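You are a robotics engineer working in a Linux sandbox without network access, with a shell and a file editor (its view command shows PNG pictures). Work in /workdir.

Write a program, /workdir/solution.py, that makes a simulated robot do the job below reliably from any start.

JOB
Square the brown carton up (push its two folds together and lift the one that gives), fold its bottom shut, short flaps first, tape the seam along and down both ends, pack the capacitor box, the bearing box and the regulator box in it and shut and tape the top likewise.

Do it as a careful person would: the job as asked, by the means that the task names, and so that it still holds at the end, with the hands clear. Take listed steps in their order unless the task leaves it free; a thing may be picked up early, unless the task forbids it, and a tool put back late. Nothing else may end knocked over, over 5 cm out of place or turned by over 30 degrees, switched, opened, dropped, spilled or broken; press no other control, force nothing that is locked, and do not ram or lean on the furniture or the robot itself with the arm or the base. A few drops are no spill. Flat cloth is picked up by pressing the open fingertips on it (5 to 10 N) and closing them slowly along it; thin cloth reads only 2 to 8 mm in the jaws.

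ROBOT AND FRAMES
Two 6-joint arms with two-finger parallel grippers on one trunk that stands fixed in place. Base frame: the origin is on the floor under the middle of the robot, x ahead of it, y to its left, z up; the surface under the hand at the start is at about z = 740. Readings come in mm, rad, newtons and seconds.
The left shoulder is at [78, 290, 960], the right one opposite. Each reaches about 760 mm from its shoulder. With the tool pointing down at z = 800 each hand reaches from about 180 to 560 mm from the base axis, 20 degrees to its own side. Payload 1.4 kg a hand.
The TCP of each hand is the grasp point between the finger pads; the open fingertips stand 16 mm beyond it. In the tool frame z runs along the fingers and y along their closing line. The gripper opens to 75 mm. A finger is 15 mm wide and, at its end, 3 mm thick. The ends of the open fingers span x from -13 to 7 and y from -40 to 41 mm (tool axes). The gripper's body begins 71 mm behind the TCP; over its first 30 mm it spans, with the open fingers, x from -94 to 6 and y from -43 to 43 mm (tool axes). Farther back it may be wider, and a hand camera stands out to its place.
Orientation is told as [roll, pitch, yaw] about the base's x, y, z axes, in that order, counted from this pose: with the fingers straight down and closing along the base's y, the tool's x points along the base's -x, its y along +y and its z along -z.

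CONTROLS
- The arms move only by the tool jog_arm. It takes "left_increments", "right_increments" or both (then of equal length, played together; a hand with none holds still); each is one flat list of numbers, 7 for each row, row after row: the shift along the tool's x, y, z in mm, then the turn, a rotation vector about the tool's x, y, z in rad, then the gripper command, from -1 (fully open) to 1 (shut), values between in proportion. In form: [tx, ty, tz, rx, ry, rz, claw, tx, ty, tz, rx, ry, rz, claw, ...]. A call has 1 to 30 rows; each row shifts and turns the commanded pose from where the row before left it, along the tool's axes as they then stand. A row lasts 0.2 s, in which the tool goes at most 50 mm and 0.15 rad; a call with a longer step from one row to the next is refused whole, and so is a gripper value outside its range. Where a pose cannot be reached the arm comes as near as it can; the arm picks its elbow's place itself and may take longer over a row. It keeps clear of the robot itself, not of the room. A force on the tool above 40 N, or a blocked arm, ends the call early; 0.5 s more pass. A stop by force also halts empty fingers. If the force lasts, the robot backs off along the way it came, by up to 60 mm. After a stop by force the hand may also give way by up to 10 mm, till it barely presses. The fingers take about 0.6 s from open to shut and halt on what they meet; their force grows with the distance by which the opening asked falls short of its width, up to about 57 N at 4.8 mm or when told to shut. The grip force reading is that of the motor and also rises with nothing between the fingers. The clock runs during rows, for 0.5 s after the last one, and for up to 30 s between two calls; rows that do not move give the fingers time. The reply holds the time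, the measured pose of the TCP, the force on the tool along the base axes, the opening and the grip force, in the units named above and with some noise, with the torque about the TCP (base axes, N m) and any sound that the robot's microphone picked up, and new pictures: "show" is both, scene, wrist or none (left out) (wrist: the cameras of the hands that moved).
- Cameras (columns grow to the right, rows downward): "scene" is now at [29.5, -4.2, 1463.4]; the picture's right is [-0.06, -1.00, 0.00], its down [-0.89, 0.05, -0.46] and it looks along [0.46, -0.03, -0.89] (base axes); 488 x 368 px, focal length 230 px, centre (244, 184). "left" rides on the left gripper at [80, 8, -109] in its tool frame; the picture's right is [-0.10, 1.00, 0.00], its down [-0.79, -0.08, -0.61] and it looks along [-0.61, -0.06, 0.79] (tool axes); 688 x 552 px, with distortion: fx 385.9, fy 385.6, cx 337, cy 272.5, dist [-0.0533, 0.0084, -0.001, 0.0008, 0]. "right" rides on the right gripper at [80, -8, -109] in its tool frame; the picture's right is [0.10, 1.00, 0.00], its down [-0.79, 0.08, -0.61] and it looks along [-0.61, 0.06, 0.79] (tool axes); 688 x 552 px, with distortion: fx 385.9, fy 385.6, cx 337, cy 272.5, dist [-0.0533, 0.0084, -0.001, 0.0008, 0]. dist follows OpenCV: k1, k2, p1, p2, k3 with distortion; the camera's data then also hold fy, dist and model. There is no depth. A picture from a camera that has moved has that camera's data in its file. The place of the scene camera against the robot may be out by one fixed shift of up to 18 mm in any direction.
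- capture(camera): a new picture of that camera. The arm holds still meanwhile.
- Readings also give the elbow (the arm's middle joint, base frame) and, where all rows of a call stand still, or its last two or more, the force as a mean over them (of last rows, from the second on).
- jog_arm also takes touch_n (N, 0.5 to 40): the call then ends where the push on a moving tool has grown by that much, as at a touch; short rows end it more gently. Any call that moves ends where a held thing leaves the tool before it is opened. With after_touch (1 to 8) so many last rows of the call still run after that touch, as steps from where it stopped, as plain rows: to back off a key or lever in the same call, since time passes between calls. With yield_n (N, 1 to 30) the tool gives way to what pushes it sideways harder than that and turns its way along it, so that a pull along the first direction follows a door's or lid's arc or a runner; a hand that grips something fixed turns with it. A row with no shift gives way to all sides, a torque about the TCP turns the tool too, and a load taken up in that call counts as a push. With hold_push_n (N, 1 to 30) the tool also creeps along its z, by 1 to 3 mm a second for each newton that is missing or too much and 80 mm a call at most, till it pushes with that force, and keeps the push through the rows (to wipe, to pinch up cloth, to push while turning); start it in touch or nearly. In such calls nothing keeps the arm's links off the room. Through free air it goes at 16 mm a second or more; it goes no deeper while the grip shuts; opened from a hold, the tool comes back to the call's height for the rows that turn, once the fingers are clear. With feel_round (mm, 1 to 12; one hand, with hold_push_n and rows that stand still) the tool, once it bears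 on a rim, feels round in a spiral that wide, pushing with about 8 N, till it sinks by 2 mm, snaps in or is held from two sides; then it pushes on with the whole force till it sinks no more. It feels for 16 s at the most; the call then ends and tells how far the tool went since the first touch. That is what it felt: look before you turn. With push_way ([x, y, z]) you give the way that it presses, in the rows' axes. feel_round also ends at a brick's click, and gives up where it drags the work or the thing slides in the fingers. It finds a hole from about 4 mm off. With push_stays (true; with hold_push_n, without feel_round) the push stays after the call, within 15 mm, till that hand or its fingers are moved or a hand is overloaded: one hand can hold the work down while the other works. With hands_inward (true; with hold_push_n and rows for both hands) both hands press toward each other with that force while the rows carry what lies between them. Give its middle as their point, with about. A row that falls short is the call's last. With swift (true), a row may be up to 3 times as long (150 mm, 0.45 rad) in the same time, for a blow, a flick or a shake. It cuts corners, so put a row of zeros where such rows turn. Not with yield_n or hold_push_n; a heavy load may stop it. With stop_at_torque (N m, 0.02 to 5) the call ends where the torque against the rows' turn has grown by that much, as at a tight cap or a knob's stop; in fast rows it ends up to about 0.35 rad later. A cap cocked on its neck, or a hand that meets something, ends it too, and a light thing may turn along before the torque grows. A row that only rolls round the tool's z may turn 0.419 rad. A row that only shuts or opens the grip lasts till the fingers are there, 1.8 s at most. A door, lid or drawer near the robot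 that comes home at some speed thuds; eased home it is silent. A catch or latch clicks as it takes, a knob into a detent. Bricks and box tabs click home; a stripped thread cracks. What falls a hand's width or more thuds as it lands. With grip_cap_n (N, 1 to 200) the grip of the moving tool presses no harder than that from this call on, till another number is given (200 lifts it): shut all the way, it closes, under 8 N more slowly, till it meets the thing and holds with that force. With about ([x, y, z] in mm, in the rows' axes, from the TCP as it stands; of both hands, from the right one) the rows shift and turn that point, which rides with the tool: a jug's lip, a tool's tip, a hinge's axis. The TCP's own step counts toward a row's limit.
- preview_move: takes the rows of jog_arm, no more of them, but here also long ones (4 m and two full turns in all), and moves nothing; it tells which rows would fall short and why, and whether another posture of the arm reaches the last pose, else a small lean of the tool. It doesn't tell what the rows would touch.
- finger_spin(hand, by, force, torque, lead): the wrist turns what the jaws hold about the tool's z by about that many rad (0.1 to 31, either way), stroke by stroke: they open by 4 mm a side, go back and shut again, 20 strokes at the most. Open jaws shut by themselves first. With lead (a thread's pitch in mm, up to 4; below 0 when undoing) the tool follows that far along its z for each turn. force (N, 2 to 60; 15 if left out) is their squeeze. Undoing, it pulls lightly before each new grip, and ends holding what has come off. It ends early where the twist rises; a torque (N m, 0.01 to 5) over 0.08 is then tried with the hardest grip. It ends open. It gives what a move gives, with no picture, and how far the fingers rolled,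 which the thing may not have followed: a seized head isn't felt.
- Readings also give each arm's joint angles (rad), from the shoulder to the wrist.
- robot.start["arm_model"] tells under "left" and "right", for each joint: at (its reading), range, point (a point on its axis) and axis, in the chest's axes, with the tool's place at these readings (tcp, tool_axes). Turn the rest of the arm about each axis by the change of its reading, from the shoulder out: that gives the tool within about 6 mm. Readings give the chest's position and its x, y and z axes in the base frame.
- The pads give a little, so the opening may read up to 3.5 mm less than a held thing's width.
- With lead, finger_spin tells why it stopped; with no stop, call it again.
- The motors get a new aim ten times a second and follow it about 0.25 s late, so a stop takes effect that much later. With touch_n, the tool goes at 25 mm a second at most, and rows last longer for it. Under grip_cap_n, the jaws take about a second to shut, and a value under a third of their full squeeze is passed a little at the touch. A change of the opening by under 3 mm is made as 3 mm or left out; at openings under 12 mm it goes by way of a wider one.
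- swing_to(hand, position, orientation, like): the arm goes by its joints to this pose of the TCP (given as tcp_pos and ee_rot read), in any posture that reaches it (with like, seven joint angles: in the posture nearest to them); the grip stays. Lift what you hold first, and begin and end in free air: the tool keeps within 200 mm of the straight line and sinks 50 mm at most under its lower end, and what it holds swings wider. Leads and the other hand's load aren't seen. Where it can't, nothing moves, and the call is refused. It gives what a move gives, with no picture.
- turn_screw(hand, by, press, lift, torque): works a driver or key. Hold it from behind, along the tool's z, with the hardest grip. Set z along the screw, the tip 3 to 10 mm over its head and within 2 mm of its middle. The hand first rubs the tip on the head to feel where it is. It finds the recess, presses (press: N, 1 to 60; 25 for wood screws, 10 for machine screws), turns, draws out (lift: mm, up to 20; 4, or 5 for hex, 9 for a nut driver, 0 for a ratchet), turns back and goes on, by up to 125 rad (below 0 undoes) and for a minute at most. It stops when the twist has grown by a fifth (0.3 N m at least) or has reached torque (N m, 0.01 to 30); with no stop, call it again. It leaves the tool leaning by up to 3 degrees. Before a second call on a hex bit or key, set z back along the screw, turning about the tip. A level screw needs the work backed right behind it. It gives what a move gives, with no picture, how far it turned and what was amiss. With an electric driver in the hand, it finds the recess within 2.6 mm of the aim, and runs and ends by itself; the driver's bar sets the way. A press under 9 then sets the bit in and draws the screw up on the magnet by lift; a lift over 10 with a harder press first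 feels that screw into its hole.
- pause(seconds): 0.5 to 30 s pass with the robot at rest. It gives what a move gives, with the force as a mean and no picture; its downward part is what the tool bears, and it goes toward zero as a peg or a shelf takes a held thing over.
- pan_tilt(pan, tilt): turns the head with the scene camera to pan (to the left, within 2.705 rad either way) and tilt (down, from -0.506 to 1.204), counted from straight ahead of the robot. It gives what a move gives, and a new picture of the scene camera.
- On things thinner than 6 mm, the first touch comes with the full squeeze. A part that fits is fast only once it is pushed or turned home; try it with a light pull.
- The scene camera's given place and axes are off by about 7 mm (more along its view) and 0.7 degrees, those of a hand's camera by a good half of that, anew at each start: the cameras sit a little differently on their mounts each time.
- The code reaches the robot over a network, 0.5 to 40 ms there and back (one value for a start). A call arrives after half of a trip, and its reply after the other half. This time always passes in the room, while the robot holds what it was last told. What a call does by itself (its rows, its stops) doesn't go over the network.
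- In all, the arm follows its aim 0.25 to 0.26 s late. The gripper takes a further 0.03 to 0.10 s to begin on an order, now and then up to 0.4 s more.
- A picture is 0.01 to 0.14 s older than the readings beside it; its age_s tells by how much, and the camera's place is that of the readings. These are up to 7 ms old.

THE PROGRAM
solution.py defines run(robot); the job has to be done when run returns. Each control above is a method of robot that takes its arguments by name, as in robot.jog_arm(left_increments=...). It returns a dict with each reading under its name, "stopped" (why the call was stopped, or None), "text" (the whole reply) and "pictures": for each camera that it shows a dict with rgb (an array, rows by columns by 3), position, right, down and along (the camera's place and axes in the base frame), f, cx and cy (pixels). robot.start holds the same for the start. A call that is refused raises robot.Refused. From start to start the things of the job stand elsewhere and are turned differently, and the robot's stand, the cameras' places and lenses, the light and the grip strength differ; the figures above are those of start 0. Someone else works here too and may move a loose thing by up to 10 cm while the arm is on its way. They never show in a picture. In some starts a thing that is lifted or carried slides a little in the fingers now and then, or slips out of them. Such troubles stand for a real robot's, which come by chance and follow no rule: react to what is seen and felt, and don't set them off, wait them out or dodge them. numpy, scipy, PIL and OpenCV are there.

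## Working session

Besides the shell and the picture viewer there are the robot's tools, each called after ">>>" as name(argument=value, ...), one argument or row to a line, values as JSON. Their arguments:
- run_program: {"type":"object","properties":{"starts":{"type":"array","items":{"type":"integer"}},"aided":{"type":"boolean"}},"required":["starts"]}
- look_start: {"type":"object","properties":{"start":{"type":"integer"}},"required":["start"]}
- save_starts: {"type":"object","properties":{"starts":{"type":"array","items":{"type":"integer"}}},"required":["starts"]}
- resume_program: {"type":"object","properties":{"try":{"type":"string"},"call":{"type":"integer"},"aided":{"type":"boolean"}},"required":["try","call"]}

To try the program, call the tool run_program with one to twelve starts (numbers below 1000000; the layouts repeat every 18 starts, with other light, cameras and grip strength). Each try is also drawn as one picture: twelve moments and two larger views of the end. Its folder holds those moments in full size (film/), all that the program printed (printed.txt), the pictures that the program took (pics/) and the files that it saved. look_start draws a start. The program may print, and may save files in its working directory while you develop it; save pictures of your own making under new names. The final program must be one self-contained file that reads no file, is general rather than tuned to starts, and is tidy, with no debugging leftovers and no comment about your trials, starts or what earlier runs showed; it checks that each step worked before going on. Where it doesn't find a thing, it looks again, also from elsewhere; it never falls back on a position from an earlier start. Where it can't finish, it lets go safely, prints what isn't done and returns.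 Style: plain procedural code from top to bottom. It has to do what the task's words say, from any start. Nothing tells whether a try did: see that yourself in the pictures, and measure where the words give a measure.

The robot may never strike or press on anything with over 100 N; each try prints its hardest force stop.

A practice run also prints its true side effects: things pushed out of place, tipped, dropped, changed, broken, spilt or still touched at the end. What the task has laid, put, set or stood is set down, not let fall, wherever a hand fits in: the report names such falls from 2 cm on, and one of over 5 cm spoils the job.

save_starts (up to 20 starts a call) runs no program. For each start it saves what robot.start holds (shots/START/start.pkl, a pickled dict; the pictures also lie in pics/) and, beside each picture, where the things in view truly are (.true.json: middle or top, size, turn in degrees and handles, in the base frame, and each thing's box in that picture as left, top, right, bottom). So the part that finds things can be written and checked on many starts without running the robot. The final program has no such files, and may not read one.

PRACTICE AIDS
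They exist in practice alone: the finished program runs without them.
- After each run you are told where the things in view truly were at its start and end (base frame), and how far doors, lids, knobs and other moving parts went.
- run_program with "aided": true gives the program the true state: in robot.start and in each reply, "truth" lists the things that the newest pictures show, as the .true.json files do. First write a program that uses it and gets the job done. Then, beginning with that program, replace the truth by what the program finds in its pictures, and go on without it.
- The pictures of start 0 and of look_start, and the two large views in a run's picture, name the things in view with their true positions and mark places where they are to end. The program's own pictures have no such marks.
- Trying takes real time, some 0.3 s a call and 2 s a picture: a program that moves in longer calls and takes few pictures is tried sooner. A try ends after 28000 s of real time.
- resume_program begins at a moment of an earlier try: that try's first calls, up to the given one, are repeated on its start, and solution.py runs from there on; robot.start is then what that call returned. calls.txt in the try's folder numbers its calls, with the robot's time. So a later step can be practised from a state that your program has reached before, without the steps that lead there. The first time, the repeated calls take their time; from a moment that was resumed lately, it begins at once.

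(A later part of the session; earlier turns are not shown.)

```bash
cd /workdir/src; cat a_base.py
```

```text
"""Squares up a flat carton, shuts and tapes its bottom, packs three boxes and shuts and tapes its top.

Lengths are in mm, forces in N, moments in N m. A hand's pose is (fingertip position, tool axes).
"""
import itertools
import re
from functools import partial

import cv2
import numpy as np
from scipy.optimize import least_squares, minimize
from scipy.spatial.transform import Rotation

X, Y, Z = np.eye(3)
rad = np.radians
TABLE = 740.0

SIDE = {"left": 1.0, "right": -1.0}
DOWN = np.diag([-1.0, 1.0, -1.0])
AHEAD = np.array([[0.0, 0, 1], [0, 1, 0], [-1, 0, 0]])
TIP = 16 * Z
JOINT_LOW = np.array([-2.583, -1.535, 0.035, -1.535, 0.035, -2.059])
JOINT_HIGH = np.array([3.019, 2.059, 3.054, 1.535, 3.106, 2.059])
JOINT_STIFFNESS = np.array([80.0, 80, 80, 10, 10, 10])
SHOULDER_PLATE = np.array([(165, 415, 882), (165, -415, 882), (-100, -415, 882), (-100, 415, 882)])

LENGTH, WIDTH, HEIGHT, FLAP, BOARD = 220.0, 150.0, 100.6, 76.8, 3.5
SHUT = dict.fromkeys(("near", "far", "left", "right"), 90.0)
KEPT_FOLD = 0.52
BOXES = {"capacitor box": (75, 36, 36), "regulator box": (70, 50, 45), "bearing box": (50, 40, 28)}
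BOX_GRIP = 10
STOCK_EDGE = 262.0
HOLD_BACK, PUSH_RADIUS = 45.0, 62.0
WORK_PLACE = np.array([365, -20, TABLE])
TURNING_SITE = {"at": np.array([435, -70, TABLE]), "yaw": rad(-90)}
FAR_CREASE_SITE = {"at": np.array([420, -190, TABLE]), "yaw": rad(-83)}
TAPE_SITE = {"at": np.array([404, -260, TABLE]), "yaw": rad(-55)}
PACK_YAW = rad(-72)

GUN_HALF, GUN_WEIGHT = 29.0, 5.5
GUN_REST = np.array([385, -540, TABLE + GUN_HALF]), rad(30)
GUN_ROLLING_SITE = np.array([420, -500, TABLE + GUN_HALF]), rad(-29)
ROLLER, GUN_BALANCE = np.array([141.5, -50.5, 0]), np.array([10.0, -10, -3])
GUN_HANDLE, GUN_HUB = np.array([-88.0, -17, 0]), np.array([33, 7.5, 0])
GUN_LIES = Rotation.from_euler("zx", ((0, 0), (6.4, 90), (0, 180), (-21, -90), (49, -90)), degrees=True).as_matrix()
GUN_GRASP = np.array([-42.0, -17, -20]), Rotation.from_euler("xy", (180, -20), degrees=True).as_matrix()

# Hue, its spread and the least saturation, with the table taken as white.
COLOURS = {"card": (31, 11, 0.22), "tape": (29, 10, 0.54), "red": (2, 14, 0.42), "capacitor box": (50, 11, 0.36),
           "bearing box": (218, 25, 0.28), "regulator box": (137, 35, 0.2)}

state = {}


# ---------------------------------------------------------------- geometry

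def vec(*values):
    return np.array(values, float)


def unit(v):
    return v / np.linalg.norm(v)


def turn(rotation_vector):
    return cv2.Rodrigues(np.asarray(rotation_vector, float))[0]


def turn_between(a, b):
    return Rotation.from_matrix(a.T @ b).as_rotvec()


def blend(a, b, degrees):
    """Direction a, turned toward the direction b that is square to it."""
    return a * np.cos(rad(degrees)) + b * np.sin(rad(degrees))


def axes(z, x):
    z = unit(z)
    x = unit(x - z * (z @ x))
    return np.column_stack([x, np.cross(z, x), z])


def shifted(pose, shift):
    return pose[0] + shift, pose[1]


def heading(R):
    return np.arctan2(R[1, 0], R[0, 0])


def wrapped(angle, period=2 * np.pi):
    return (angle + period / 2) % period - period / 2


# ---------------------------------------------------------------- the arms

def arm_chain(hand, q):
    """Place and axes of each link from the shoulder out, and last those of the fingertip."""
    side = SIDE[hand]
    turns = (-side * q[0] * Z, q[1] * Y, (q[2] - np.pi / 2) * Y, q[3] * Y,
             side * (q[4] - np.pi / 2) * Z, -side * q[5] * X)
    links = ((20, 0, 0), (0, 0, 264), (245, 0, 60), (74, 0, 0), (0, 0, 0), (182.3, 0, -44))
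    p, R, chain = vec(60, 300 * side, 960), np.eye(3), []
    for joint, link in zip(turns, links):
        R = R @ turn(joint)
        chain.append((p, R))
        p = p + R @ link
    return chain + [(p, R @ AHEAD)]


def solve_arm(hand, pose):
    """Joint angles for a pose, and how far they are inside their ranges (below 0: out of reach)."""
    side = SIDE[hand]
    wrist = pose[0] - pose[1] @ (44, 0, 182.3) - (60, 300 * side, 960)
    azimuth = np.arctan2(wrist[1], wrist[0])
    M = turn(-azimuth * Z) @ pose[1] @ AHEAD.T
    yaw = np.arcsin(np.clip(M[1, 0], -1, 1))
    pitch = np.arctan2(-M[2, 0], M[0, 0])
    roll = np.arctan2(-M[1, 2], M[1, 1])
    out = np.hypot(wrist[0], wrist[1]) - 20 - 74 * np.cos(pitch)
    up = wrist[2] + 74 * np.sin(pitch)
    upper, fore, span = 264.0, np.hypot(245, 60), np.hypot(out, up)
    bend = np.arccos(np.clip((span ** 2 - upper ** 2 - fore ** 2) / (2 * upper * fore), -1, 1))
    shoulder = np.arctan2(out, up) - np.arctan2(fore * np.sin(bend), upper + fore * np.cos(bend))
    elbow = bend + np.arctan2(60, 245)
    q = vec(-side * azimuth, shoulder, elbow, pitch - shoulder - elbow + np.pi / 2,
            np.pi / 2 + side * yaw, -side * roll)
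    return q, min((q - JOINT_LOW).min(), (JOINT_HIGH - q).min(), (upper + fore - span) / 100)


def reachable(hand, pose, margin=0.08):
    return solve_arm(hand, pose)[1] > margin


def leaned_into_reach(hand, pose):
    """The pose with the tool leaned outward, or inward, as little as brings it within reach."""
    across = unit(np.cross(pose[0] - (60, 300 * SIDE[hand], 0), Z))
    for degrees in sorted(range(-60, 61, 2), key=abs):
        leaned = pose[0], turn(rad(degrees) * across) @ pose[1]
        if reachable(hand, leaned, 0.12):
            return leaned
    raise RuntimeError(f"the {hand} hand cannot reach {pose[0].round()}")


def loaded(hand, pose, force, at=None, moment=(0, 0, 0)):
    """The aim at which the soft joints hold the pose while exerting a force and a moment."""
    q = solve_arm(hand, pose)[0]
    at = pose[0] if at is None else at
    side = SIDE[hand]
    torques = [(R @ axis) @ (np.cross(at - p, force) / 1000 + moment)
               for (p, R), axis in zip(arm_chain(hand, q), (-side * Z, Y, Y, Y, side * Z, -side * X))]
    return arm_chain(hand, q + torques / JOINT_STIFFNESS)[-1]


def hand_spheres(hand, pose, opening):
    """Rows of x, y, z and radius that fill the fingers, the gripper's body and its camera."""
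    y = 8 * SIDE[hand]
    parts = [np.linspace((-44, 0, -182, 31), (-44, 0, -121, 31), 3),
             np.linspace((0, y, -131, 7), (75, y, -131, 7), 7), [(86, y, -133, 17)]]
    parts += [np.linspace((-79, row, -102, 16), (-9, row, -102, 16), 4) for row in (-28, 0, 28)]
    for finger, t in itertools.product((-1, 1), np.linspace(0, 1, 9)):
        r = 2 + 11 * t
        rest = finger * (opening / 2 + r), -2 - 75 * t, r
        parts.append(np.linspace((7 - r - 15 * t, *rest), (r - 13 - 65 * t, *rest), 4))
    spheres = np.vstack(parts)
    return np.c_[pose[0] + spheres[:, :3] @ pose[1].T, spheres[:, 3]]


def arm_spheres(hand, q, opening):
    _, (shoulder, _), (elbow, fore), (pitch, link), (wrist, _), _, pose = arm_chain(hand, q)
    knee = elbow + fore @ (50, 0, 58)
    links = ((shoulder, elbow, 42, 7), (elbow, knee, 50, 3), (knee, pitch, 38, 7),
             (pitch, wrist, 33, 3), (wrist, wrist + 60 * link[:, 2], 33, 3))
    return np.vstack([np.linspace((*a, r), (*b, r), n) for a, b, r, n in links]
                     + [hand_spheres(hand, pose, opening)])


def gap_between(some, others):
    return (np.linalg.norm(some[:, None, :3] - others[:, :3], axis=2) - some[:, None, 3] - others[:, 3]).min()


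# ---------------------------------------------------------------- moving

def ask(control, **arguments):
    try:
        reply = getattr(state["robot"], control)(**arguments)
    except state["robot"].Refused as refusal:
        raise RuntimeError(f"a call was refused ({refusal})") from refusal
    state["reading"].update({name: value for name, value in reply.items() if name != "pictures"})
    return reply


def pose_of(hand):
    reading = state["reading"]
    R = Rotation.from_euler("xyz", reading[hand + "_ee_rot"]).as_matrix() @ DOWN
    return reading[hand + "_tcp_pos"] + R @ TIP, R


def gap_of(hand):
    return state["reading"][hand + "_finger_gap"]


def cut_into_rows(paths, step, spin):
    """For each hand the pose at the end of each row; the hands pass their n-th poses together."""
    rows = {hand: [state["aim"][hand]] for hand in paths}
    for i in range(max(map(len, paths.values()))):
        legs = {}
        for hand, path in paths.items():
            (p, R), goal = rows[hand][-1], path[min(i, len(path) - 1)]
            legs[hand] = p, R, goal[0] - p, turn_between(R, goal[1])
        count = 1 + int(max(max(np.linalg.norm(way) / step, np.linalg.norm(twist) / spin)
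                            for _, _, way, twist in legs.values()))
        for hand, (p, R, way, twist) in legs.items():
            rows[hand] += [(p + way * t, R @ turn(twist * t)) for t in np.arange(1, count + 1) / count]
    return {hand: poses[1:] for hand, poses in rows.items()}


def increments(hand, poses):
    numbers = []
    for (p, R), (to, Q) in zip([state["aim"][hand]] + poses, poses):
        numbers += [*R.T @ (to - Q @ TIP - p + R @ TIP), *turn_between(R, Q), 1 - state["opening"][hand] / 37.5]
    return [float(number) for number in numbers]


def move(paths, step=45.0, spin=0.145, opening=None, **options):
    """Takes each named hand through its list of poses. Returns what was heard on the way."""
    if opening is not None:
        state["opening"].update(dict.fromkeys(paths, opening))
        state["holding"] -= set(paths)
    rows = cut_into_rows(paths, step, spin)
    heard = ""
    while any(rows.values()):
        reply = ask("jog_arm", **{hand + "_increments": increments(hand, rows[hand][:30]) for hand in rows}, **options)
        heard += " ".join(line for line in reply["text"].split("\n") if "heard" in line)
        trouble = reply["stopped"] or ("out of reach" if "out of reach" in reply["text"] else None)
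        for hand in rows:
            state["aim"][hand] = pose_of(hand) if trouble else rows[hand][:30][-1]
        require(not trouble or "left the tool" in trouble, f"a move was stopped ({trouble})")
        lost = {hand for hand in state["holding"] if gap_of(hand) < 1}
        state["holding"] -= lost
        require(lost.isdisjoint(rows), "what was held slipped out of the fingers")
        done = int(re.search(r"row (\d+)", trouble)[1]) - 1 if trouble else 30
        rows = cut_into_rows({hand: poses[done:] for hand, poses in rows.items()}, step, spin)
    return heard


def route(hand, *goals):
    """Poses through free air from the present aim by way of the goals, with all joints turning evenly."""
    path, q = [], solve_arm(hand, state["aim"][hand])[0]
    for goal in goals:
        end, margin = solve_arm(hand, goal)
        if margin < 0:
            raise RuntimeError(f"the {hand} hand cannot reach {goal[0].round()}")
        probe = [arm_chain(hand, angles)[-1] for angles in np.linspace(q, end, 9)]
        count = 1 + int(8 * max(max(np.linalg.norm(b[0] - a[0]) / 43, np.linalg.norm(turn_between(a[1], b[1])) / 0.139)
                                for a, b in zip(probe, probe[1:])))
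        path += [arm_chain(hand, angles)[-1] for angles in np.linspace(q, end, count + 1)[1:]]
        q = end
    return path


def settle(hand, pose, tolerance=2.5):
    """Makes up for the joints' friction until the hand reads the pose."""
    for _ in range(2):
        error = pose[0] - pose_of(hand)[0]
        if tolerance < np.linalg.norm(error) < 20:
            move({hand: [shifted(state["aim"][hand], error)]})


def grip(hand, opening, **options):
    move({hand: [state["aim"][hand]]}, opening=opening, **options)
    return gap_of(hand)


def take_hold(hand, thing, width, force=200):
    require(abs(grip(hand, 0, grip_cap_n=force) - width) < min(0.75 * width, 8), f"the {thing} was missed")
    state["holding"].add(hand)


def raised(hand, azimuth, reach):
    swing = turn(rad(azimuth) * Z)
    return leaned_into_reach(hand, (vec(60, 300 * SIDE[hand], 1000) + reach * swing @ X, swing @ turn(-0.3 * Y) @ DOWN))


def aside(hand):
    """A pose beside the work, out of the head camera's way."""
    return raised(hand, 20 if hand == "left" else -55, 275)


def step_aside(*hands):
    move({hand: route(hand, aside(hand)) for hand in hands})


def require(condition, failure):
    if not condition:
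        raise RuntimeError(failure)
```

```bash
cd /workdir/src; cat b_look.py
```

```text
# ---------------------------------------------------------------- pictures

def view_of(camera, picture):
    """A picture without distortion or colour cast, its camera's corrected pose, and what the arms hide in it."""
    zoom = 2 if camera == "scene" else 1
    K = vec((picture["f"], 0, picture["cx"]), (0, picture.get("fy", picture["f"]), picture["cy"]), Z)
    rgb = cv2.undistort(picture["rgb"], K, vec(*picture.get("dist", [0] * 5)))
    rgb = cv2.GaussianBlur(cv2.resize(rgb.astype(np.float32), None, fx=zoom, fy=zoom), (0, 0), 0.8)
    shift, twist = state["mounts"].get(camera, np.zeros((2, 3)))
    R = np.column_stack([picture["right"], picture["down"], picture["along"]])
    view = {"place": picture["position"] + R @ shift, "axes": R @ turn(twist), "f": zoom * K[0, 0],
            "centre": zoom * (K[:2, 2] + 0.5) - 0.5, "hidden": np.zeros(rgb.shape[:2], np.uint8), "evidence": {}}
    for hand in SIDE:
        spheres = arm_spheres(hand, solve_arm(hand, pose_of(hand))[0], gap_of(hand))
        depths = (spheres[:, :3] - view["place"]) @ view["axes"][:, 2]
        for spot, radius, depth in zip(project(view, spheres[:, :3]), spheres[:, 3] + 4 * zoom, depths):
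            if depth > radius + 45:
                cv2.circle(view["hidden"], spot.astype(int), int(view["f"] * radius / depth), 1, -1)
    cv2.fillConvexPoly(view["hidden"], project(view, SHOULDER_PLATE).astype(np.int32), int(camera == "scene"))
    if camera not in state["white"]:
        seen = sample(view, rgb, state["bare table"])[sample(view, view["hidden"], state["bare table"]) == 0]
        require(len(seen) > 8, f"the {camera} camera does not see the table")
        for _ in range(2):
            seen = seen[np.argsort(np.ptp(seen / np.median(seen, axis=0), axis=1))[:len(seen) * 2 // 3]]
        state["white"][camera] = np.median(seen, axis=0)
    view["rgb"] = rgb / state["white"][camera]
    view["hsv"] = cv2.cvtColor(view["rgb"], cv2.COLOR_RGB2HSV)
    return view


def look(camera, swing=0.0):
    if camera == "scene" and swing != state["head"]:
        ask("pan_tilt", pan=swing - 0.15, tilt=1.0)
        state["head"] = swing
    return view_of(camera, ask("capture", camera=camera)["pictures"][camera])


def project(view, points):
    local = (points - view["place"]) @ view["axes"]
    return view["centre"] + view["f"] * local[..., :2] / np.maximum(local[..., 2:], 20)


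def point_at(view, pixel, height):
    ray = view["axes"] @ (*(pixel - view["centre"]) / view["f"], 1)
    return view["place"] + ray * (height - view["place"][2]) / min(ray[2], -0.01)


def sample(view, image, points):
    columns, rows = project(view, points).round().astype(int).T
    inside = (columns >= 0) & (rows >= 0) & (columns < image.shape[1]) & (rows < image.shape[0])
    return image[rows[inside], columns[inside]]


def likeness(view, colour):
    """How well each pixel matches a colour, from 0 to 1."""
    hue, saturation, value = cv2.split(view["hsv"])
    middle, spread, least = COLOURS[colour]
    return (np.clip((spread - abs(wrapped(hue - middle, 360))) / 6 + 0.5, 0, 1)
            * np.clip((saturation - least) / 0.14 + 0.5, 0, 1) * (value > 0.12))


def evidence(view, colour):
    """For each pixel: 1 for the colour, -1 for background, and near 0 for what may be in front of it."""
    if colour not in view["evidence"]:
        match = likeness(view, colour)
        _, saturation, value = cv2.split(view["hsv"])
        against = np.where(view["hidden"] | (value < 0.2), 0.05, np.where(saturation > 0.33, 0.5, 1))
        view["evidence"][colour] = (match - (1 - match) * against).astype(np.float32)
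    return view["evidence"][colour]


def agreement(view, shape):
    """Draws a shape, a list of convex parts as (colour, corners) from back to front: evidence for it, and its area."""
    outlines = [project(view, corners) for _, corners in shape]
    spots, size = np.vstack(outlines), view["hidden"].shape[::-1]
    low, high = (np.clip(limit, 0, size).astype(int) for limit in (spots.min(0), spots.max(0) + 2))
    if (high <= low).any():
        return 0.0, 1
    canvas = np.zeros((high - low)[::-1], np.uint8)
    colours = [None] + list({colour for colour, _ in shape if colour})
    for (colour, _), outline in zip(shape, outlines):
        cv2.fillConvexPoly(canvas, cv2.convexHull((16 * (outline - low)).astype(np.int32)), colours.index(colour), shift=4)
    window = np.s_[low[1]:high[1], low[0]:high[0]]
    return (sum(float(np.sum(evidence(view, colour)[window], where=canvas == i)) for i, colour in enumerate(colours) if colour),
            1 + cv2.countNonZero(canvas))


def fit(view, shape_of, guess, steps, stiffness=0.0):
    """Adjusts the numbers of a shape until it covers its colours: numbers, evidence, and evidence per pixel."""
    area = agreement(view, shape_of(vec(*guess)))[1]

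    def cost(change):
        return np.sum(stiffness * change ** 2) - agreement(view, shape_of(guess + change * steps))[0] / area

    change = np.zeros(len(steps))
    for size in (1, -0.5, 0.25):
        simplex = change + size * np.eye(len(steps) + 1, len(steps), -1)
        change = minimize(cost, change, method="Nelder-Mead",
                          options={"initial_simplex": simplex, "xatol": 0.04, "fatol": 1, "maxfev": 60 * len(steps)}).x
    numbers = guess + change * steps
    total, area = agreement(view, shape_of(numbers))
    return numbers, total, total / area


def best_fit(view, kinds, steps, stiffness=0.0):
    """Fits each (label, shape function, guesses) from its best guesses: the winner's label, numbers and evidence per pixel."""
    fits = [(label, *fit(view, shape_of, guess, steps, stiffness)) for label, shape_of, guesses in kinds
            for guess in sorted(guesses, key=lambda guess: -agreement(view, shape_of(vec(*guess)))[0])[:2]]
    label, numbers, _, share = max(fits, key=lambda result: result[2], default=(None, None, 0, 0))
    return label, numbers, share


def displacement(view, shape, pivot):
    """The small shift and turn about a pivot that bring a shape onto its picture, and the evidence per pixel."""
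    def moved(numbers):
        return [(colour, pivot + numbers[:3] + (corners - pivot) @ turn(numbers[3:]).T) for colour, corners in shape]

    numbers, _, share = fit(view, moved, np.zeros(6), (7, 7, 7, 0.1, 0.1, 0.1), 0.006)
    return numbers[:3], turn(numbers[3:]), share


def inside_table(place):
    """How far a place is from the table's edge; below 0 it is off the table."""
    return cv2.pointPolygonTest(state["table"], (float(place[0]), float(place[1])), True)


def patches(view, colour, height, least):
    """Places over the table where at least so many square mm of a colour show, largest first."""
    mask = cv2.morphologyEx((likeness(view, colour) > 0.5).astype(np.uint8), cv2.MORPH_CLOSE, np.ones((5, 5)))
    _, _, stats, middles = cv2.connectedComponentsWithStats(mask)
    places = []
    for i in 1 + np.argsort(-stats[1:, cv2.CC_STAT_AREA]):
        place = point_at(view, middles[i], height)
        area = stats[i, cv2.CC_STAT_AREA] * ((place - view["place"]) @ view["axes"][:, 2] / view["f"]) ** 2
        if area > least and inside_table(place) > (-120 if colour == "red" else 0):
            places.append(place)
    return places[:3]


# ---------------------------------------------------------------- shapes of the things

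def prism(outline, low, high):
    return vec(*[(x, y, z) for x, y in outline for z in (low, high)])


def disc(x, y, radius):
    return [(x + radius * np.cos(angle), y + radius * np.sin(angle)) for angle in np.arange(20) * np.pi / 10]


def box_shape(name, size, numbers):
    x, y, yaw, floor = numbers
    corners = prism(itertools.product((-size[0] / 2, size[0] / 2), (-size[1] / 2, size[1] / 2)), 0, size[2])
    return [(name, corners @ turn(yaw * Z).T + (x, y, floor))]


def fingertip_shape(pose, numbers):
    outlines = {"unchanged": ((-16, 6), (16, 6), (18, -42), (-52, -42)), "changed": ((-9, -4), (6, -4), (8, -42), (-39, -42))}
    return [(colour, pose[0] + (outline + numbers) @ pose[1][:, ::2].T) for colour, outline in outlines.items()]


def carton_shape(carton, numbers):
    x, y, yaw, skew = numbers
    along, across, _ = turn(yaw * Z).T
    lying = carton["stance"] == "lying"
    up, side = (-across, Z) if lying else (Z, across)
    slant, normal = np.cos(skew) * along + np.sin(skew) * side, np.sin(skew) * along - np.cos(skew) * side
    length, width = (LENGTH / 2 + BOARD * np.sin(skew)) * along, (WIDTH / 2 + BOARD * np.sin(skew)) * slant
    depth = (HEIGHT + (BOARD / 2 if carton["floor"] else FLAP)) * up
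    rim = vec(x, y, TABLE) + (width + HEIGHT / 2 * up + 2 * BOARD * np.cos(skew) ** 2 * Z if lying else depth)
    shape = [("card", rim - depth + vec(length + width, length - width, width - length, -length - width))] * carton["floor"]
    for name, hinge, half, inward in (("near", rim - width, length, side), ("far", rim + width, length, -side),
                                      ("left", rim - length, width, normal), ("right", rim + length, width, -normal)):
        for reach in (-depth, FLAP * blend(up, inward, carton["flaps"][name])):
            shape.append(("card", hinge + vec(half, -half, reach + half, reach - half)))
    return shape


# Colour, corners, and a point that ranks the part from back to front.
GUN_PARTS = (("red", prism(itertools.product((-154, -29), (-28, -6)), -10, 20), (-93, -17, 0)),
             ("tape", prism(disc(33, 7.5, 55), -20, 26), (33, 7.5, 0)),
             ("tape", prism(disc(141.5, -50.5, 12) + [(45, -47)], -22, 24), (110, -50, 0)),
             ("red", prism(disc(33, 7.5, 37), 26, 29), (0, 0, 2000)),
             ("red", prism(disc(33, 7.5, 37), -21, -20), (0, 0, -2000)),
             (None, prism([(-45, 20), (-45, -30), (140, -62), (152, -48), (132, -24), (45, 20)], -29, -27), (0, 0, -3000)))


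def gun_shape(view, place, G):
    sight = G.T @ (place - view["place"])
    return [(colour, place + corners @ G.T) for colour, corners, _ in sorted(GUN_PARTS, key=lambda part: -sight @ part[2])]


def resting_gun(lie, numbers):
    """Place and axes of the gun when it touches the table."""
    x, y, yaw = numbers
    return vec(x, y, TABLE - min((corners @ lie[2]).min() for _, corners, _ in GUN_PARTS)), turn(yaw * Z) @ lie


def resting_gun_shape(view, lie, numbers):
    return gun_shape(view, *resting_gun(lie, numbers))


# ---------------------------------------------------------------- finding the things

def find_table(view):
    grid = vec(*itertools.product(range(170, 720, 10), range(-900, 600, 10), [TABLE]))
    columns, rows = project(view, grid).astype(np.float32).T.reshape(2, 55, -1)
    _, saturation, value = cv2.split(view["hsv"])
    grey = (saturation < 0.13) & (abs(value - 0.95) < 0.3) & (view["hidden"] == 0)
    bare = cv2.morphologyEx(cv2.remap(grey.astype(np.uint8), columns, rows, cv2.INTER_NEAREST), cv2.MORPH_OPEN, np.ones((3, 3)))
    _, labels, stats, _ = cv2.connectedComponentsWithStats(bare)
    state["bare table"] = grid[((stats[labels, cv2.CC_STAT_AREA] > 400) & (labels > 0)).ravel()]
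    require(len(state["bare table"]), "the table is not to be seen")
    state["table"] = cv2.convexHull(state["bare table"][:, :2].astype(np.float32))


def calibrate_head_camera(before):
    """Shows the shut fingers to the head camera and corrects its pose till it sees them where they are read."""
    tips, pixels, doubts = [], [], []
    for stations in (((470, 190, -50), (470, -400, 30)), ((400, 20, -75), (400, -110, 70))):
        paths = {}
        for hand, (x, y, azimuth) in zip(SIDE, stations):
            tip, pointing = vec(x, y, TABLE + 130), blend(blend(X, Y, azimuth), -Z, 10)
            paths[hand] = route(hand, (tip, axes(pointing, SIDE[hand] * np.cross(tip - before["place"], pointing))))
        move(paths, opening=0)
        view = look("scene")
        change = np.clip(10 * abs(np.log((view["rgb"] + 0.05) / (before["rgb"] + 0.05))).max(2) - 3, -1, 1)
        view["evidence"].update(changed=change, unchanged=-change)
        for pose, doubt in zip(map(pose_of, SIDE), (2.2, 4.0)):
            guesses = itertools.product(range(-32, 33, 8), repeat=2)
            _, shift, share = best_fit(view, [(None, partial(fingertip_shape, pose), guesses)], (4, 4))
            if share > 0.6:
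                doubts.append([doubt])
                tips.append(pose[0])
                pixels.append(project(view, pose[0] + pose[1][:, ::2] @ shift))
    require(len(tips) > 1, "the head camera does not see the fingers")
    spread = vec([9], [0.008])

    def misfit(numbers):
        shift, twist = spread * numbers.reshape(2, 3)
        view = dict(before, place=before["place"] + before["axes"] @ shift, axes=before["axes"] @ turn(twist))
        return np.r_[((project(view, vec(*tips)) - pixels) / doubts).ravel(), numbers]

    state["mounts"]["scene"] = spread * least_squares(misfit, np.zeros(6), loss="soft_l1").x.reshape(2, 3)


def more_and_more_views(hand):
    """From the head, then with the free hands aside and the head turned, then from a hand held over the table."""
    yield look("scene")
    step_aside(*set(SIDE) - state["holding"])
    for swing in (0, 0.4, -0.4):
        yield look("scene", swing)
    for azimuth in (0, -30, -55, 40):
        move({hand: route(hand, raised(hand, SIDE[hand] * azimuth, 420))}, opening=75)
        yield look(hand)
    step_aside(hand)


def search(thing, find, hand="left"):
    for view in more_and_more_views(hand):
        found = find(view)
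        if found:
            return found
    raise RuntimeError(f"the {thing} is not to be seen")


def box_in(view, name, floor=TABLE):
    """Place, direction and size of a box. One that has fallen may lie on any of its sides."""
    a, b, c = BOXES[name]
    sizes = [(a, b, c)] + [(a, c, b), (b, c, a)] * (name in state["handled"])
    guesses = [(*place[:2], yaw, floor) for place in patches(view, name, floor + c / 2, 500) for yaw in rad(np.arange(0, 180, 20))]
    size, numbers, share = best_fit(view, [(size, partial(box_shape, name, size), guesses) for size in sizes],
                                    (6, 6, 0.2, 4), (0, 0, 0, 0.004))
    return (vec(*numbers[:2], floor), numbers[2], size) if share > 0.45 else None


def carton_in(view, *stances, **changes):
    """The carton's place, direction and skew, in whichever of the stances fits best."""
    carton, kinds = dict(state["carton"], **changes), []
    for stance, skew in itertools.product(stances or [carton["stance"]], {carton["skew"], max(carton["skew"], rad(70))}):
        shape_of = partial(carton_shape, dict(carton, stance=stance))
        middle = np.vstack([corners for _, corners in shape_of((0, 0, 0, skew))]).mean(0)
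        guesses = [(*(place - turn(yaw * Z) @ middle)[:2], yaw, skew) for place in patches(view, "card", middle[2], 12000)
                   for yaw in carton["yaw"] + rad(np.arange(-45, 46, 15))]
        if "at" in carton:
            guesses.append((*carton["at"][:2], carton["yaw"], skew))
        kinds.append((stance, shape_of, guesses))
    stance, numbers, share = best_fit(view, kinds, (12, 12, 0.08, 0.1), (0, 0, 0, 0.001))
    return dict(stance=stance, at=vec(*numbers[:2], TABLE), yaw=numbers[2], skew=numbers[3]) if share > 0.3 else None


def gun_in(view):
    """Place and axes of the gun, on whichever side it rests."""
    handles = list(itertools.product(patches(view, "red", TABLE + 35, 900), rad(np.arange(-180, 180, 10))))
    kinds = [(lie, partial(resting_gun_shape, view, lie),
              [(*(place - turn(yaw * Z) @ lie @ GUN_HANDLE)[:2], yaw) for place, yaw in handles]) for lie in GUN_LIES]
    lie, numbers, share = best_fit(view, kinds, (8, 8, 0.1))
    return resting_gun(lie, numbers) if share > 0.25 else None


def look_at_carton(*stances):
    state["carton"].update(search("carton", lambda view: carton_in(view, *stances)))


def confirm_carton():
    """With the hands close by, makes sure that the carton is still where it was seen."""
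    seen = carton_in(look("scene"))
    require(seen and np.linalg.norm(seen["at"] - state["carton"]["at"]) < 16, "the carton was moved")


def carton_offset(hand):
    """How far from its expected place, near the fingertips, the camera of a hand sees the carton."""
    carton = state["carton"]
    shape = carton_shape(carton, (*carton["at"][:2], carton["yaw"], carton["skew"]))
    shift, twist, share = displacement(look(hand), shape, pose_of(hand)[0])
    note("offset", hand, shift.round(), np.degrees(turn_between(np.eye(3), twist)).round(), share)
    require(share > 0.4 and np.linalg.norm(shift) < 35, "the carton was moved")
    return shift


def locate_boxes():
    view = look("scene")
    state["boxes"] = {name: box_in(view, name) or search(name, partial(box_in, name=name))
                      for name in BOXES if name not in state["packed"]}


def locate_gun():
    state["gun"] = search("tape gun", gun_in, "right")


def gun_offset():
    """How far from its expected place the camera of the hand over it sees the gun."""
    seen = gun_in(look("right"))
    require(seen, "the tape gun was moved")
    offset = (seen[0] - state["gun"][0] + (seen[1] - state["gun"][1]) @ GUN_HANDLE * 0.6) * (1, 1, 0)
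    require(np.linalg.norm(offset) < 30 and np.linalg.norm(seen[1] - state["gun"][1]) < 0.5, "the tape gun was moved")
    return offset


def survey():
    step_aside("left", "right")
    calibrate_head_camera(look("scene"))
    step_aside("left", "right")
    find_table(look("scene"))

    # A camera's first picture sets its white, so it has to show the bare table.
    for hand in SIDE:
        look(hand)
    look_at_carton()
    locate_gun()
    state["gun home"] = state["gun"][0], heading(state["gun"][1])
```

```bash
cd /workdir/src; sed -n 1,420p c_job.py
```

```text
# ---------------------------------------------------------------- the small boxes

def clearance(spheres, place, yaw, size):
    local = (spheres[:, :3] - place - size[2] / 2 * Z) @ turn(yaw * Z)
    return (np.linalg.norm(np.maximum(np.abs(local) - np.divide(size, 2), 0), axis=1) - spheres[:, 3]).min()


def carton_walls():
    """Place, direction and size of each wall of the standing carton, as high as its flaps rise."""
    carton, (along, across) = state["carton"], carton_axes()
    height = rim_height() - TABLE + FLAP * np.cos(rad(min(carton["flaps"].values())))
    return [(carton["at"] + side * offset / 2, carton["yaw"], (*size, height)) for side in (1, -1)
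            for offset, size in ((LENGTH * along, (BOARD, WIDTH)), (WIDTH * across, (LENGTH, BOARD)))
            if carton["stance"] != "lying"]


def box_grasp(name):
    """The most upright grasp that is within reach and clear of the other things: pose and span, or None."""
    place, yaw, size = state["boxes"][name]
    obstacles = carton_walls() + [box for other, box in state["boxes"].items() if other != name]
    choices = []
    for quarter, tilt, twist in itertools.product(range(4), range(-40, 31, 10), (0, -12, 12)):
        span = size[1 - quarter % 2]
        along = turn((yaw + quarter * np.pi / 2 + rad(twist)) * Z) @ X
        R = axes(blend(-Z, along, -tilt), along)
        pose = place + max(12, size[2] - 18) * Z - (5 + tilt / 5) * along, R
        if span < 55 and reachable("left", pose):
            spheres = hand_spheres("left", pose, span + 25)
            room = min([clearance(spheres, *obstacle) for obstacle in obstacles] + [12])
            cost = abs(tilt) + 2 * abs(twist) - 5 * room + abs(solve_arm("left", pose)[0][5])
            choices.append((cost, pose, span))
    return min(choices, key=lambda choice: choice[0])[1:] if choices else None


def above(hand, pose, height):
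    return leaned_into_reach(hand, shifted(pose, height * Z))


def draw_nearer(name):
    """Drags a box that no grasp reaches toward the shoulder, with the fingertips on its top."""
    top = state["boxes"][name][0] + state["boxes"][name][2] * Z
    out = unit((top - (60, 300, 0)) * (1, 1, 0))
    pose = leaned_into_reach("left", (top + 5 * out, axes(-Z, -out)))
    press = -3 * Z
    move({"left": route("left", above("left", pose, 50))}, opening=15)
    move({"left": [loaded("left", pose, press), loaded("left", shifted(pose, -90 * out), press),
                   shifted(pose, 60 * Z - 90 * out)]}, step=15)
    step_aside("left")
    locate_boxes()


def take_box(name):
    """Picks a box up with the left hand and notes the grasp in the box's own frame."""
    for _ in range(3):
        if not box_grasp(name):
            draw_nearer(name)
    grasp, expected = box_grasp(name), state["boxes"][name][0]
    require(grasp, f"the {name} cannot be reached")
    move({"left": route("left", above("left", grasp[0], 100), above("left", grasp[0], 55))}, opening=75)
    seen = box_in(look("left"), name, expected[2])
    require(seen and np.linalg.norm(seen[0] - expected) < 30, f"the {name} was moved")
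    state["boxes"][name] = seen
    pose, span = box_grasp(name) or grasp
    move({"left": route("left", above("left", pose, 45)) + [pose]}, step=25, opening=span + 25)
    settle("left", pose, 4)
    take_hold("left", name, span, BOX_GRIP)
    note("held", name)
    place, yaw, size = state["boxes"].pop(name)
    state["handled"].add(name)
    state["box in hand"] = name, size, turn(-yaw * Z) @ (pose_of("left")[0] - place), turn(-yaw * Z) @ pose[1]
    move({"left": [above("left", pose_of("left"), 80)]})


def release_box(spare):
    grip("left", min(75, gap_of("left") + spare), grip_cap_n=200)
    state["handled"].discard(state.pop("box in hand")[0])


def stock_place():
    """A free place on the table to the left of the work."""
    def merit(place):
        room = min([np.linalg.norm(place - box[0]) for box in state["boxes"].values()] + [105])
        return room + 3 * min(inside_table(place), 45)

    return max((vec(x, y, TABLE) for x in range(280, 510, 10) for y in np.arange(STOCK_EDGE + 20, 420, 10)), key=merit)


def stock_box():
    """Sets the box in the hand down where it is out of the way and can be taken from straight above."""
    name, size, tip, R = state["box in hand"]
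    place, now = stock_place(), solve_arm("left", state["aim"]["left"])[0]
    choices = []
    for yaw in rad(np.arange(0, 360, 15)):
        pose = place + turn(yaw * Z) @ tip - 2 * Z, turn(yaw * Z) @ R
        q, margin = solve_arm("left", pose)
        choices.append((10 * (margin < 0.12) + 3 * abs(np.sin(yaw)) + 0.3 * abs(q - now).max(), yaw, pose))
    _, yaw, pose = min(choices, key=lambda choice: choice[0])
    move({"left": route("left", above("left", pose, 70)) + [shifted(pose, 25 * Z), shifted(pose, 10 * Z), pose]})
    release_box(22)
    move({"left": [above("left", pose, 80)]})
    state["boxes"][name] = place, yaw, size


def boxes_in_the_way():
    locate_boxes()
    return [name for name, (place, _, _) in sorted(state["boxes"].items(), key=lambda item: -item[1][0][1])
            if place[1] < STOCK_EDGE or np.hypot(place[0] - 60, place[1] - 300) > 470]


def clear_work_place():
    for name in boxes_in_the_way():
        take_box(name)
        stock_box()
    step_aside("left")
    require(not boxes_in_the_way(), "a box is still in the way")


# ---------------------------------------------------------------- opening the carton

def carton_axes():
    """Level directions: along the carton to the right, and across it away from the robot."""
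    along = turn(state["carton"]["yaw"] * Z) @ X
    return along, np.cross(Z, along)


def poker(hand, point, along, lean):
    """Shut fingers that lean along the carton with their tip at the point."""
    return leaned_into_reach(hand, (point, axes(blend(-Z, along, lean), np.cross(along, Z))))


def at_folds(middle, along, spare, height, force=0.0, press=0.0):
    left, right = (middle + reach * along + height * Z for reach in (-LENGTH / 2 - spare, LENGTH / 2 + WIDTH + spare))
    return {"left": loaded("left", poker("left", left, along, 10), force * along - press * Z),
            "right": loaded("right", poker("right", right, along, 0), -force * along - press / 2 * Z)}


def together(*stations):
    return {hand: [station[hand] for station in stations] for hand in stations[0]}


def slide_flat():
    """Takes the flat carton between two fingertips at its folds and slides it in front of the robot."""
    middle, (along, _) = state["carton"]["at"], carton_axes()
    goal = vec(432, -50, TABLE)
    move({hand: route(hand, pose) for hand, pose in at_folds(middle, along, 16, 70).items()}, opening=0)
    move(together(at_folds(middle, along, 16, 22)))
    confirm_carton()
    move(together(at_folds(middle, along, 16, -2, 0, 4)), step=7)
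    move(together(*(at_folds(middle + t * (goal - middle), unit(along * (1 - t) - Y * t), 0, -2, 7, 4)
                    for t in (0, 0, 0.2, 0.4, 0.6, 0.8, 1))), step=15)
    lag = goal[0] - (pose_of("left")[0] + pose_of("right")[0])[0] / 2
    move(together(at_folds(goal + lag * X, -Y, 0, -2, 7, 4)), step=15)
    state["carton"].update(at=goal, yaw=-np.pi / 2)


def square_up():
    """Pushes the two folds together and lifts the right one over, past square, so that the creases keep."""
    look_at_carton()
    if state["carton"]["skew"] > rad(40):
        return
    slide_flat()
    along, stop, start = -Y, pose_of("left")[0], pose_of("right")[0]

    def station(force, angle, lean, other=-15, spare=0):
        fold = start + WIDTH * (blend(along, Z, angle) - along) + (spare + state["opening"]["right"] / 2) * along
        return {"left": loaded("left", poker("left", stop, along, lean), force * along - 5 * Z),
                "right": loaded("right", poker("right", fold, along, other), force * unit(stop - fold) - 4 * (angle < 2) * Z)}

    def span_after(*stations):
        move(together(*(station(*numbers) for numbers in stations)), step=10, spin=0.07)
        note("span", np.linalg.norm(pose_of("left")[0] - pose_of("right")[0]) - gap_of("right") / 2)
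        return np.linalg.norm(pose_of("left")[0] - pose_of("right")[0]) - gap_of("right") / 2

    # Leaning, with its outer fingertip on the table, the right hand has the inner one at the very crease.
    for opening in (13, 9, 16, 12, 6):
        move(together(station(0, 1, 10, -10, 3), station(0, 3, 10, -25, 14)), step=20)
        grip("right", opening)
        require(span_after((0, 1, 10, -25, 12), (6, 1, 10, -25)) > LENGTH + WIDTH - 25, "the folds were missed")
        flat = span_after((7, 22, 10, -25))
        span_after((24, 22, 10, -25))
        if span_after((8, 22, 12, -25), (8, 32, 18, -20)) < flat - 7:
            break
        span_after((6, 1, 10, -25))
    else:
        require(False, "the folds did not give")
    span_after((6, 38, 30), (4, 45, 40), (3, 60, 50), (2, 75, 62), (3, 90, 62), (3, 105, 62), (3, 120, 62), (3, 132, 62))
    last = station(0, 68, 45, -10, 12)
    away = {"left": poker("left", stop - 40 * along + 70 * Z, along, 30),
            "right": poker("right", last["right"][0] + 50 * along + 40 * Z, along, 0)}
    move(together(station(0, 110, 62), station(0, 90, 62), station(0, 75, 55), last, away), step=20, spin=0.1)
    step_aside("left", "right")

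    look_at_carton()
    require(state["carton"]["skew"] > rad(40), "the carton did not open")


def stand_up(stance, goal, yaw):
    """Pinches the upper near flap of the lying carton and stands the carton on its far side."""
    look_at_carton("lying", stance)
    carton, (along, across) = state["carton"], carton_axes()
    if carton["stance"] == stance:
        return
    wall = WIDTH * blend(along, Z, np.degrees(carton["skew"]))
    start = carton["at"] + wall + 5 * Z - 89 * across
    R = axes(blend(across, -Z, 8), along)
    move({"right": route("right", (start - 30 * across + 130 * Z, R))
          + [(start - 52 * across + height * Z, R) for height in (60, 10)]}, opening=75)
    confirm_carton()
    move({"right": [(start, R)]}, step=20)
    take_hold("right", "flap", BOARD)
    edge = carton["at"] + (HEIGHT / 2 + (FLAP if stance == "inverted" else BOARD / 2)) * across
    foot = goal - turn(-np.pi / 2 * along) @ wall / 2 - BOARD * across

    def tipped(angle, lag=0):
        way = min(angle / 70, 1)
        pivot = edge + way * (foot - edge) + (12 * np.sin(np.pi * way) + 6 * np.sin(2 * rad(angle))) * Z
        swing = turn(way * (yaw - carton["yaw"]) * Z)
        tip = pivot + turn(-rad(angle) * along) @ (start - edge)
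        return goal + swing @ (tip - goal), swing @ turn(-rad(angle - lag) * along) @ R

    move({"right": [tipped(angle) for angle in (14, 28, 42, 56, 70)]}, step=25, spin=0.1)
    move({"right": [tipped(80, 4), tipped(90, 14)]}, step=12)
    note("tipped")
    grip("right", 60)
    move({"right": [shifted(tipped(90, 35), 80 * Z)]})
    step_aside("right")
    look_at_carton("lying", stance)
    require(carton["stance"] == stance, "the carton does not stand")


def lead_carton(path, step):
    """Takes the carton between two fingertips on its end walls and leads their midpoint along (place, direction)s."""
    def station(middle, yaw, force, spare=0, rise=0):
        along = turn(yaw * Z) @ X
        return {hand: loaded(hand, poker(hand, middle - side * (LENGTH / 2 + BOARD + spare) * along + rise * Z, along, side * 38),
                             side * force * along) for hand, side in SIDE.items()}

    first, last = path[0], path[-1]
    move({hand: route(hand, station(*first, 0, 45, 90)[hand], station(*first, 0, 25)[hand]) for hand in SIDE}, opening=0)
    confirm_carton()
    move(together(station(*first, 0), station(*first, 8)), step=10)
    move(together(*(station(*numbers, 8) for numbers in path), station(*last, 0), station(*last, 0, 25)), step=step, spin=0.1)
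    move({hand: route(hand, station(*last, 0, 45, 90)[hand], aside(hand)) for hand in SIDE})


def slide_carton(site):
    look_at_carton()
    at, yaw = state["carton"]["at"], state["carton"]["yaw"]
    lead_carton([(at + way * (site["at"] - at) + (rim_height() - TABLE - 35) * Z, yaw + way * (site["yaw"] - yaw))
                 for way in np.linspace(0, 1, 5)], 20)
    look_at_carton()
    require(carton_near(site, 25), "the carton did not come along")


def carton_near(site, limit):
    carton = state["carton"]
    return np.linalg.norm(carton["at"] - site["at"]) < limit and abs(carton["yaw"] - site["yaw"]) < limit / 150


# ---------------------------------------------------------------- flaps

def rim_height():
    """Height of the long flaps' hinges on the side that is up."""
    return TABLE + HEIGHT + (FLAP if state["carton"]["stance"] == "inverted" else BOARD / 2)


def long_hinge(side):
    """Middle of the hinge of the far (side 1) or the near (side -1) long flap."""
    carton, (along, across) = state["carton"], carton_axes()
    wall = WIDTH * blend(along, across, np.degrees(carton["skew"]))
    return carton["at"] + side * (wall + BOARD * across) / 2 + (rim_height() - TABLE) * Z


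def hold_near_flap(holder):
    """Pinches the near long flap and slides the carton to the work place by it. Returns the hand's pose."""
    def hold(hinge, toward):
        return hinge - HOLD_BACK * toward + 48 * Z, axes(toward - Z, -toward)

    look_at_carton()
    carton, toward = state["carton"], SIDE[holder] * carton_axes()[0]
    pinch = hold(long_hinge(-1), toward)
    move({holder: route(holder, shifted(pinch, 70 * Z - 30 * toward)) + [shifted(pinch, 55 * Z)]}, opening=55)
    confirm_carton()
    move({holder: [pinch]}, step=28)
    take_hold(holder, "long flap", BOARD)
    carton.update(at=WORK_PLACE, yaw=-np.pi / 2)
    pinch = hold(WORK_PLACE + (rim_height() - TABLE) * Z - (WIDTH + BOARD) / 2 * X, -SIDE[holder] * Y)
    move({holder: [pinch, loaded(holder, pinch, -4 * Z)]}, step=20)
    carton.update(carton_in(look("scene")) or {})
    return pinch


def fold_short_flap(holder, pusher):
    """One hand holds the carton; the other pushes the short flap on its side as far past shut as it goes."""
    pinch = hold_near_flap(holder)
    carton, (along, across) = state["carton"], carton_axes()
    out = SIDE[holder] * along
    hinge = long_hinge(-1) + (LENGTH + BOARD) / 2 * out + (WIDTH + BOARD) / 2 * across - BOARD * Z

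    # Close to the held wall, the push folds the flap before it skews the carton.
    def push(angle):
        outward = blend(out, Z, max(angle, 0))
        tip = hinge + PUSH_RADIUS * (np.cos(rad(max(angle, 0))) * Z - np.sin(rad(angle)) * out) + 4 * outward
        nearer = 8 if carton["floor"] else np.interp(angle, (25, 60, 120), (32, 20, 8))
        return tip - nearer * across, axes(blend(-Z, -out, np.interp(angle, (10, 100, 165), (45, 33, 3))), out)

    # A long flap that is held leaning inward bars the short one.
    def hold(outward, force):
        R = turn(rad(outward) * along)
        return loaded(holder, (pinch[0] + 48 * (R @ Z - Z), R @ pinch[1]), force)

    move({pusher: route(pusher, shifted(push(-60), 40 * out + 10 * Z)) + [push(-55)]}, opening=45)
    hinge += carton_offset(pusher)
    reach = hinge - pose_of(holder)[0]
    move({pusher: [push(-10)]}, step=12)
    angle, force, radial, stalls, outward = -5.0, 1.5, 0.0, 0, 1
    while angle < 175 and stalls < (1 if angle > 145 else 5):
        goal = min(angle + 14, 185)
        press = force * blend(out, Z, max(angle, 0))
        state["opening"][pusher] = np.interp(goal, (40, 80), (45, 15))
        move({pusher: [loaded(pusher, push(goal), radial * blend(Z, -out, angle) - press)],
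              holder: [hold(outward, 0.8 * press * (1, 1, 0) - 4 * Z)]}, step=12)
        hinge[:2] = (pose_of(holder)[0] + reach)[:2]
        arm = pose_of(pusher)[0] - 4 * blend(out, Z, max(angle, 0)) - hinge
        reached = 90 - np.degrees(np.arctan2(arm[2], -arm @ out))
        note("F %.1f %.1f angle %.0f r %.0f" % (force, radial, reached, np.hypot(arm @ out, arm[2])))
        force = np.clip(force + 0.1 * (goal + 3 - reached), 0, 10)
        radial = np.clip(0.7 * radial + 0.15 * (PUSH_RADIUS - np.hypot(arm @ out, arm[2])), -3, 3)
        angle, stalls = max(angle, reached), (stalls + 1) * (reached < angle + 3)
        outward = min(outward + 4 * (stalls and angle < 35), 13)
    note("folded", pusher, round(angle), outward)
    back = [push(a) for a in np.linspace(angle, min(angle, 75), 4)]
    move({pusher: back + [shifted(push(min(angle, 60)), 30 * Z + 60 * out)], holder: [hold(outward, -2 * Z)]}, step=25)
    grip(holder, 45)
    move({holder: [shifted(pinch, 65 * Z)]})
    step_aside("left", "right")
    carton["flaps"][pusher] = min(max(carton["flaps"][pusher], KEPT_FOLD * angle), 90)


def fold_short_flaps():
    """Folds the two short flaps in turn until both have been far enough past shut to stay level."""
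    flaps = state["carton"]["flaps"]
    for holder, pusher in 3 * [("left", "right"), ("right", "left")]:
        if flaps[pusher] < 83:
            fold_short_flap(holder, pusher)
    require(min(flaps["left"], flaps["right"]) > 77, "a short flap does not stay folded")


def crease_long_flap(name):
    """Pinches the left end of a long flap, slides the carton to the taping place and rolls the flap over its hinge."""
    look_at_carton()
    carton, side = state["carton"], 1 if name == "far" else -1

    def pinch(angle, depth=19, radius=61):
        along, across = carton_axes()
        up = blend(Z, -side * across, angle)
        return long_hinge(side) + (depth - LENGTH / 2) * along + radius * up, axes(along - 0.35 * up, -up)

    move({"left": route("left", pinch(0, -40, 100)) + [pinch(0, -30, 60)]}, opening=45)
    confirm_carton()
    move({"left": [pinch(0)]}, step=20)
    take_hold("left", "long flap", BOARD)
    carton.update(FAR_CREASE_SITE if side > 0 else TAPE_SITE)
    move({"left": [pinch(0)]}, step=20, spin=0.08)
    along, across = carton_axes()
    move({"left": [loaded("left", pinch(angle), -7 * Z, long_hinge(side) - 30 * along, side * min(angle / 40, 0.35) * along)
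                   for angle in (0, 0, 10, 20, 35, 50, 65, 82)]}, step=10, spin=0.1)
    ask("pause", seconds=6)
    note("rolled", np.degrees(turn_between(pinch(82)[1], pose_of("left")[1])))
    require(np.linalg.norm(turn_between(pinch(82)[1], pose_of("left")[1])) < rad(25), f"the {name} long flap did not fold")
    move({"left": [pinch(65), pinch(43)]}, step=12)
    grip("left", 30)
    move({"left": [pinch(43, -40)]})
    carton["flaps"][name] = 43.0


# ---------------------------------------------------------------- the tape gun

def gun_grasp(place, yaw):
    return place + turn(yaw * Z) @ GUN_GRASP[0], turn(yaw * Z) @ GUN_GRASP[1]


def gun_near(place, yaw):
    return np.linalg.norm((state["gun"][0] - place)[:2]) < 22 and abs(wrapped(heading(state["gun"][1]) - yaw)) < rad(10)


def lead_gun(path):
    """Takes the resting gun by its handle at the first pose, leads it through the others and lets go."""
    move({"right": route("right", above("right", path[0], 130)) + [above("right", path[0], 75)]}, opening=70)
    offset = gun_offset()
    path = [shifted(pose, 0.5 * offset) for pose in path]
    move({"right": [shifted(path[0], 40 * Z), path[0]]}, step=20)
    take_hold("right", "tape gun's handle", 27)
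    move({"right": [loaded("right", pose, 3 * Z) for pose in path] + path[-1:]}, step=20, spin=0.1)
    grip("right", 70)
    move({"right": [leaned_into_reach("right", shifted(path[-1], height * Z - 40 * path[-1][1][:, 2])) for height in (10, 80)]})
    step_aside("right")


def shift_gun(goal, goal_yaw):
    """Slides the gun to a place, and turns it as far toward a direction as the wrist allows."""
    place, G = state["gun"]
    choices = []
    for way, share in itertools.product((1, -1), np.linspace(0, 1, 9)):
        path = []
        for t in np.linspace(0, 1, 6):
            swing = turn(t * share * wrapped(goal_yaw - heading(G)) * Z)
            tip = place + t * (goal - place) * (1, 1, 0) + swing @ G @ GUN_HANDLE - 10 * Z
            out = (tip - (60, -300, 0)) * (1, 1, 0)
            pointing = blend(-Z, unit(out), np.interp(np.linalg.norm(out), (420, 600), (0, 45)))
            path.append((tip, axes(pointing, way * swing @ G @ X * (1, 1, 0))))
        choices.append((all(reachable("right", pose, 0.06) for pose in path), share, path))
    lead_gun(max(choices, key=lambda choice: choice[:2])[2])


def roll_gun_over():
    """Rolls the gun about its handle, away from the carton, onto its edge."""
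    place, G = state["gun"]
```

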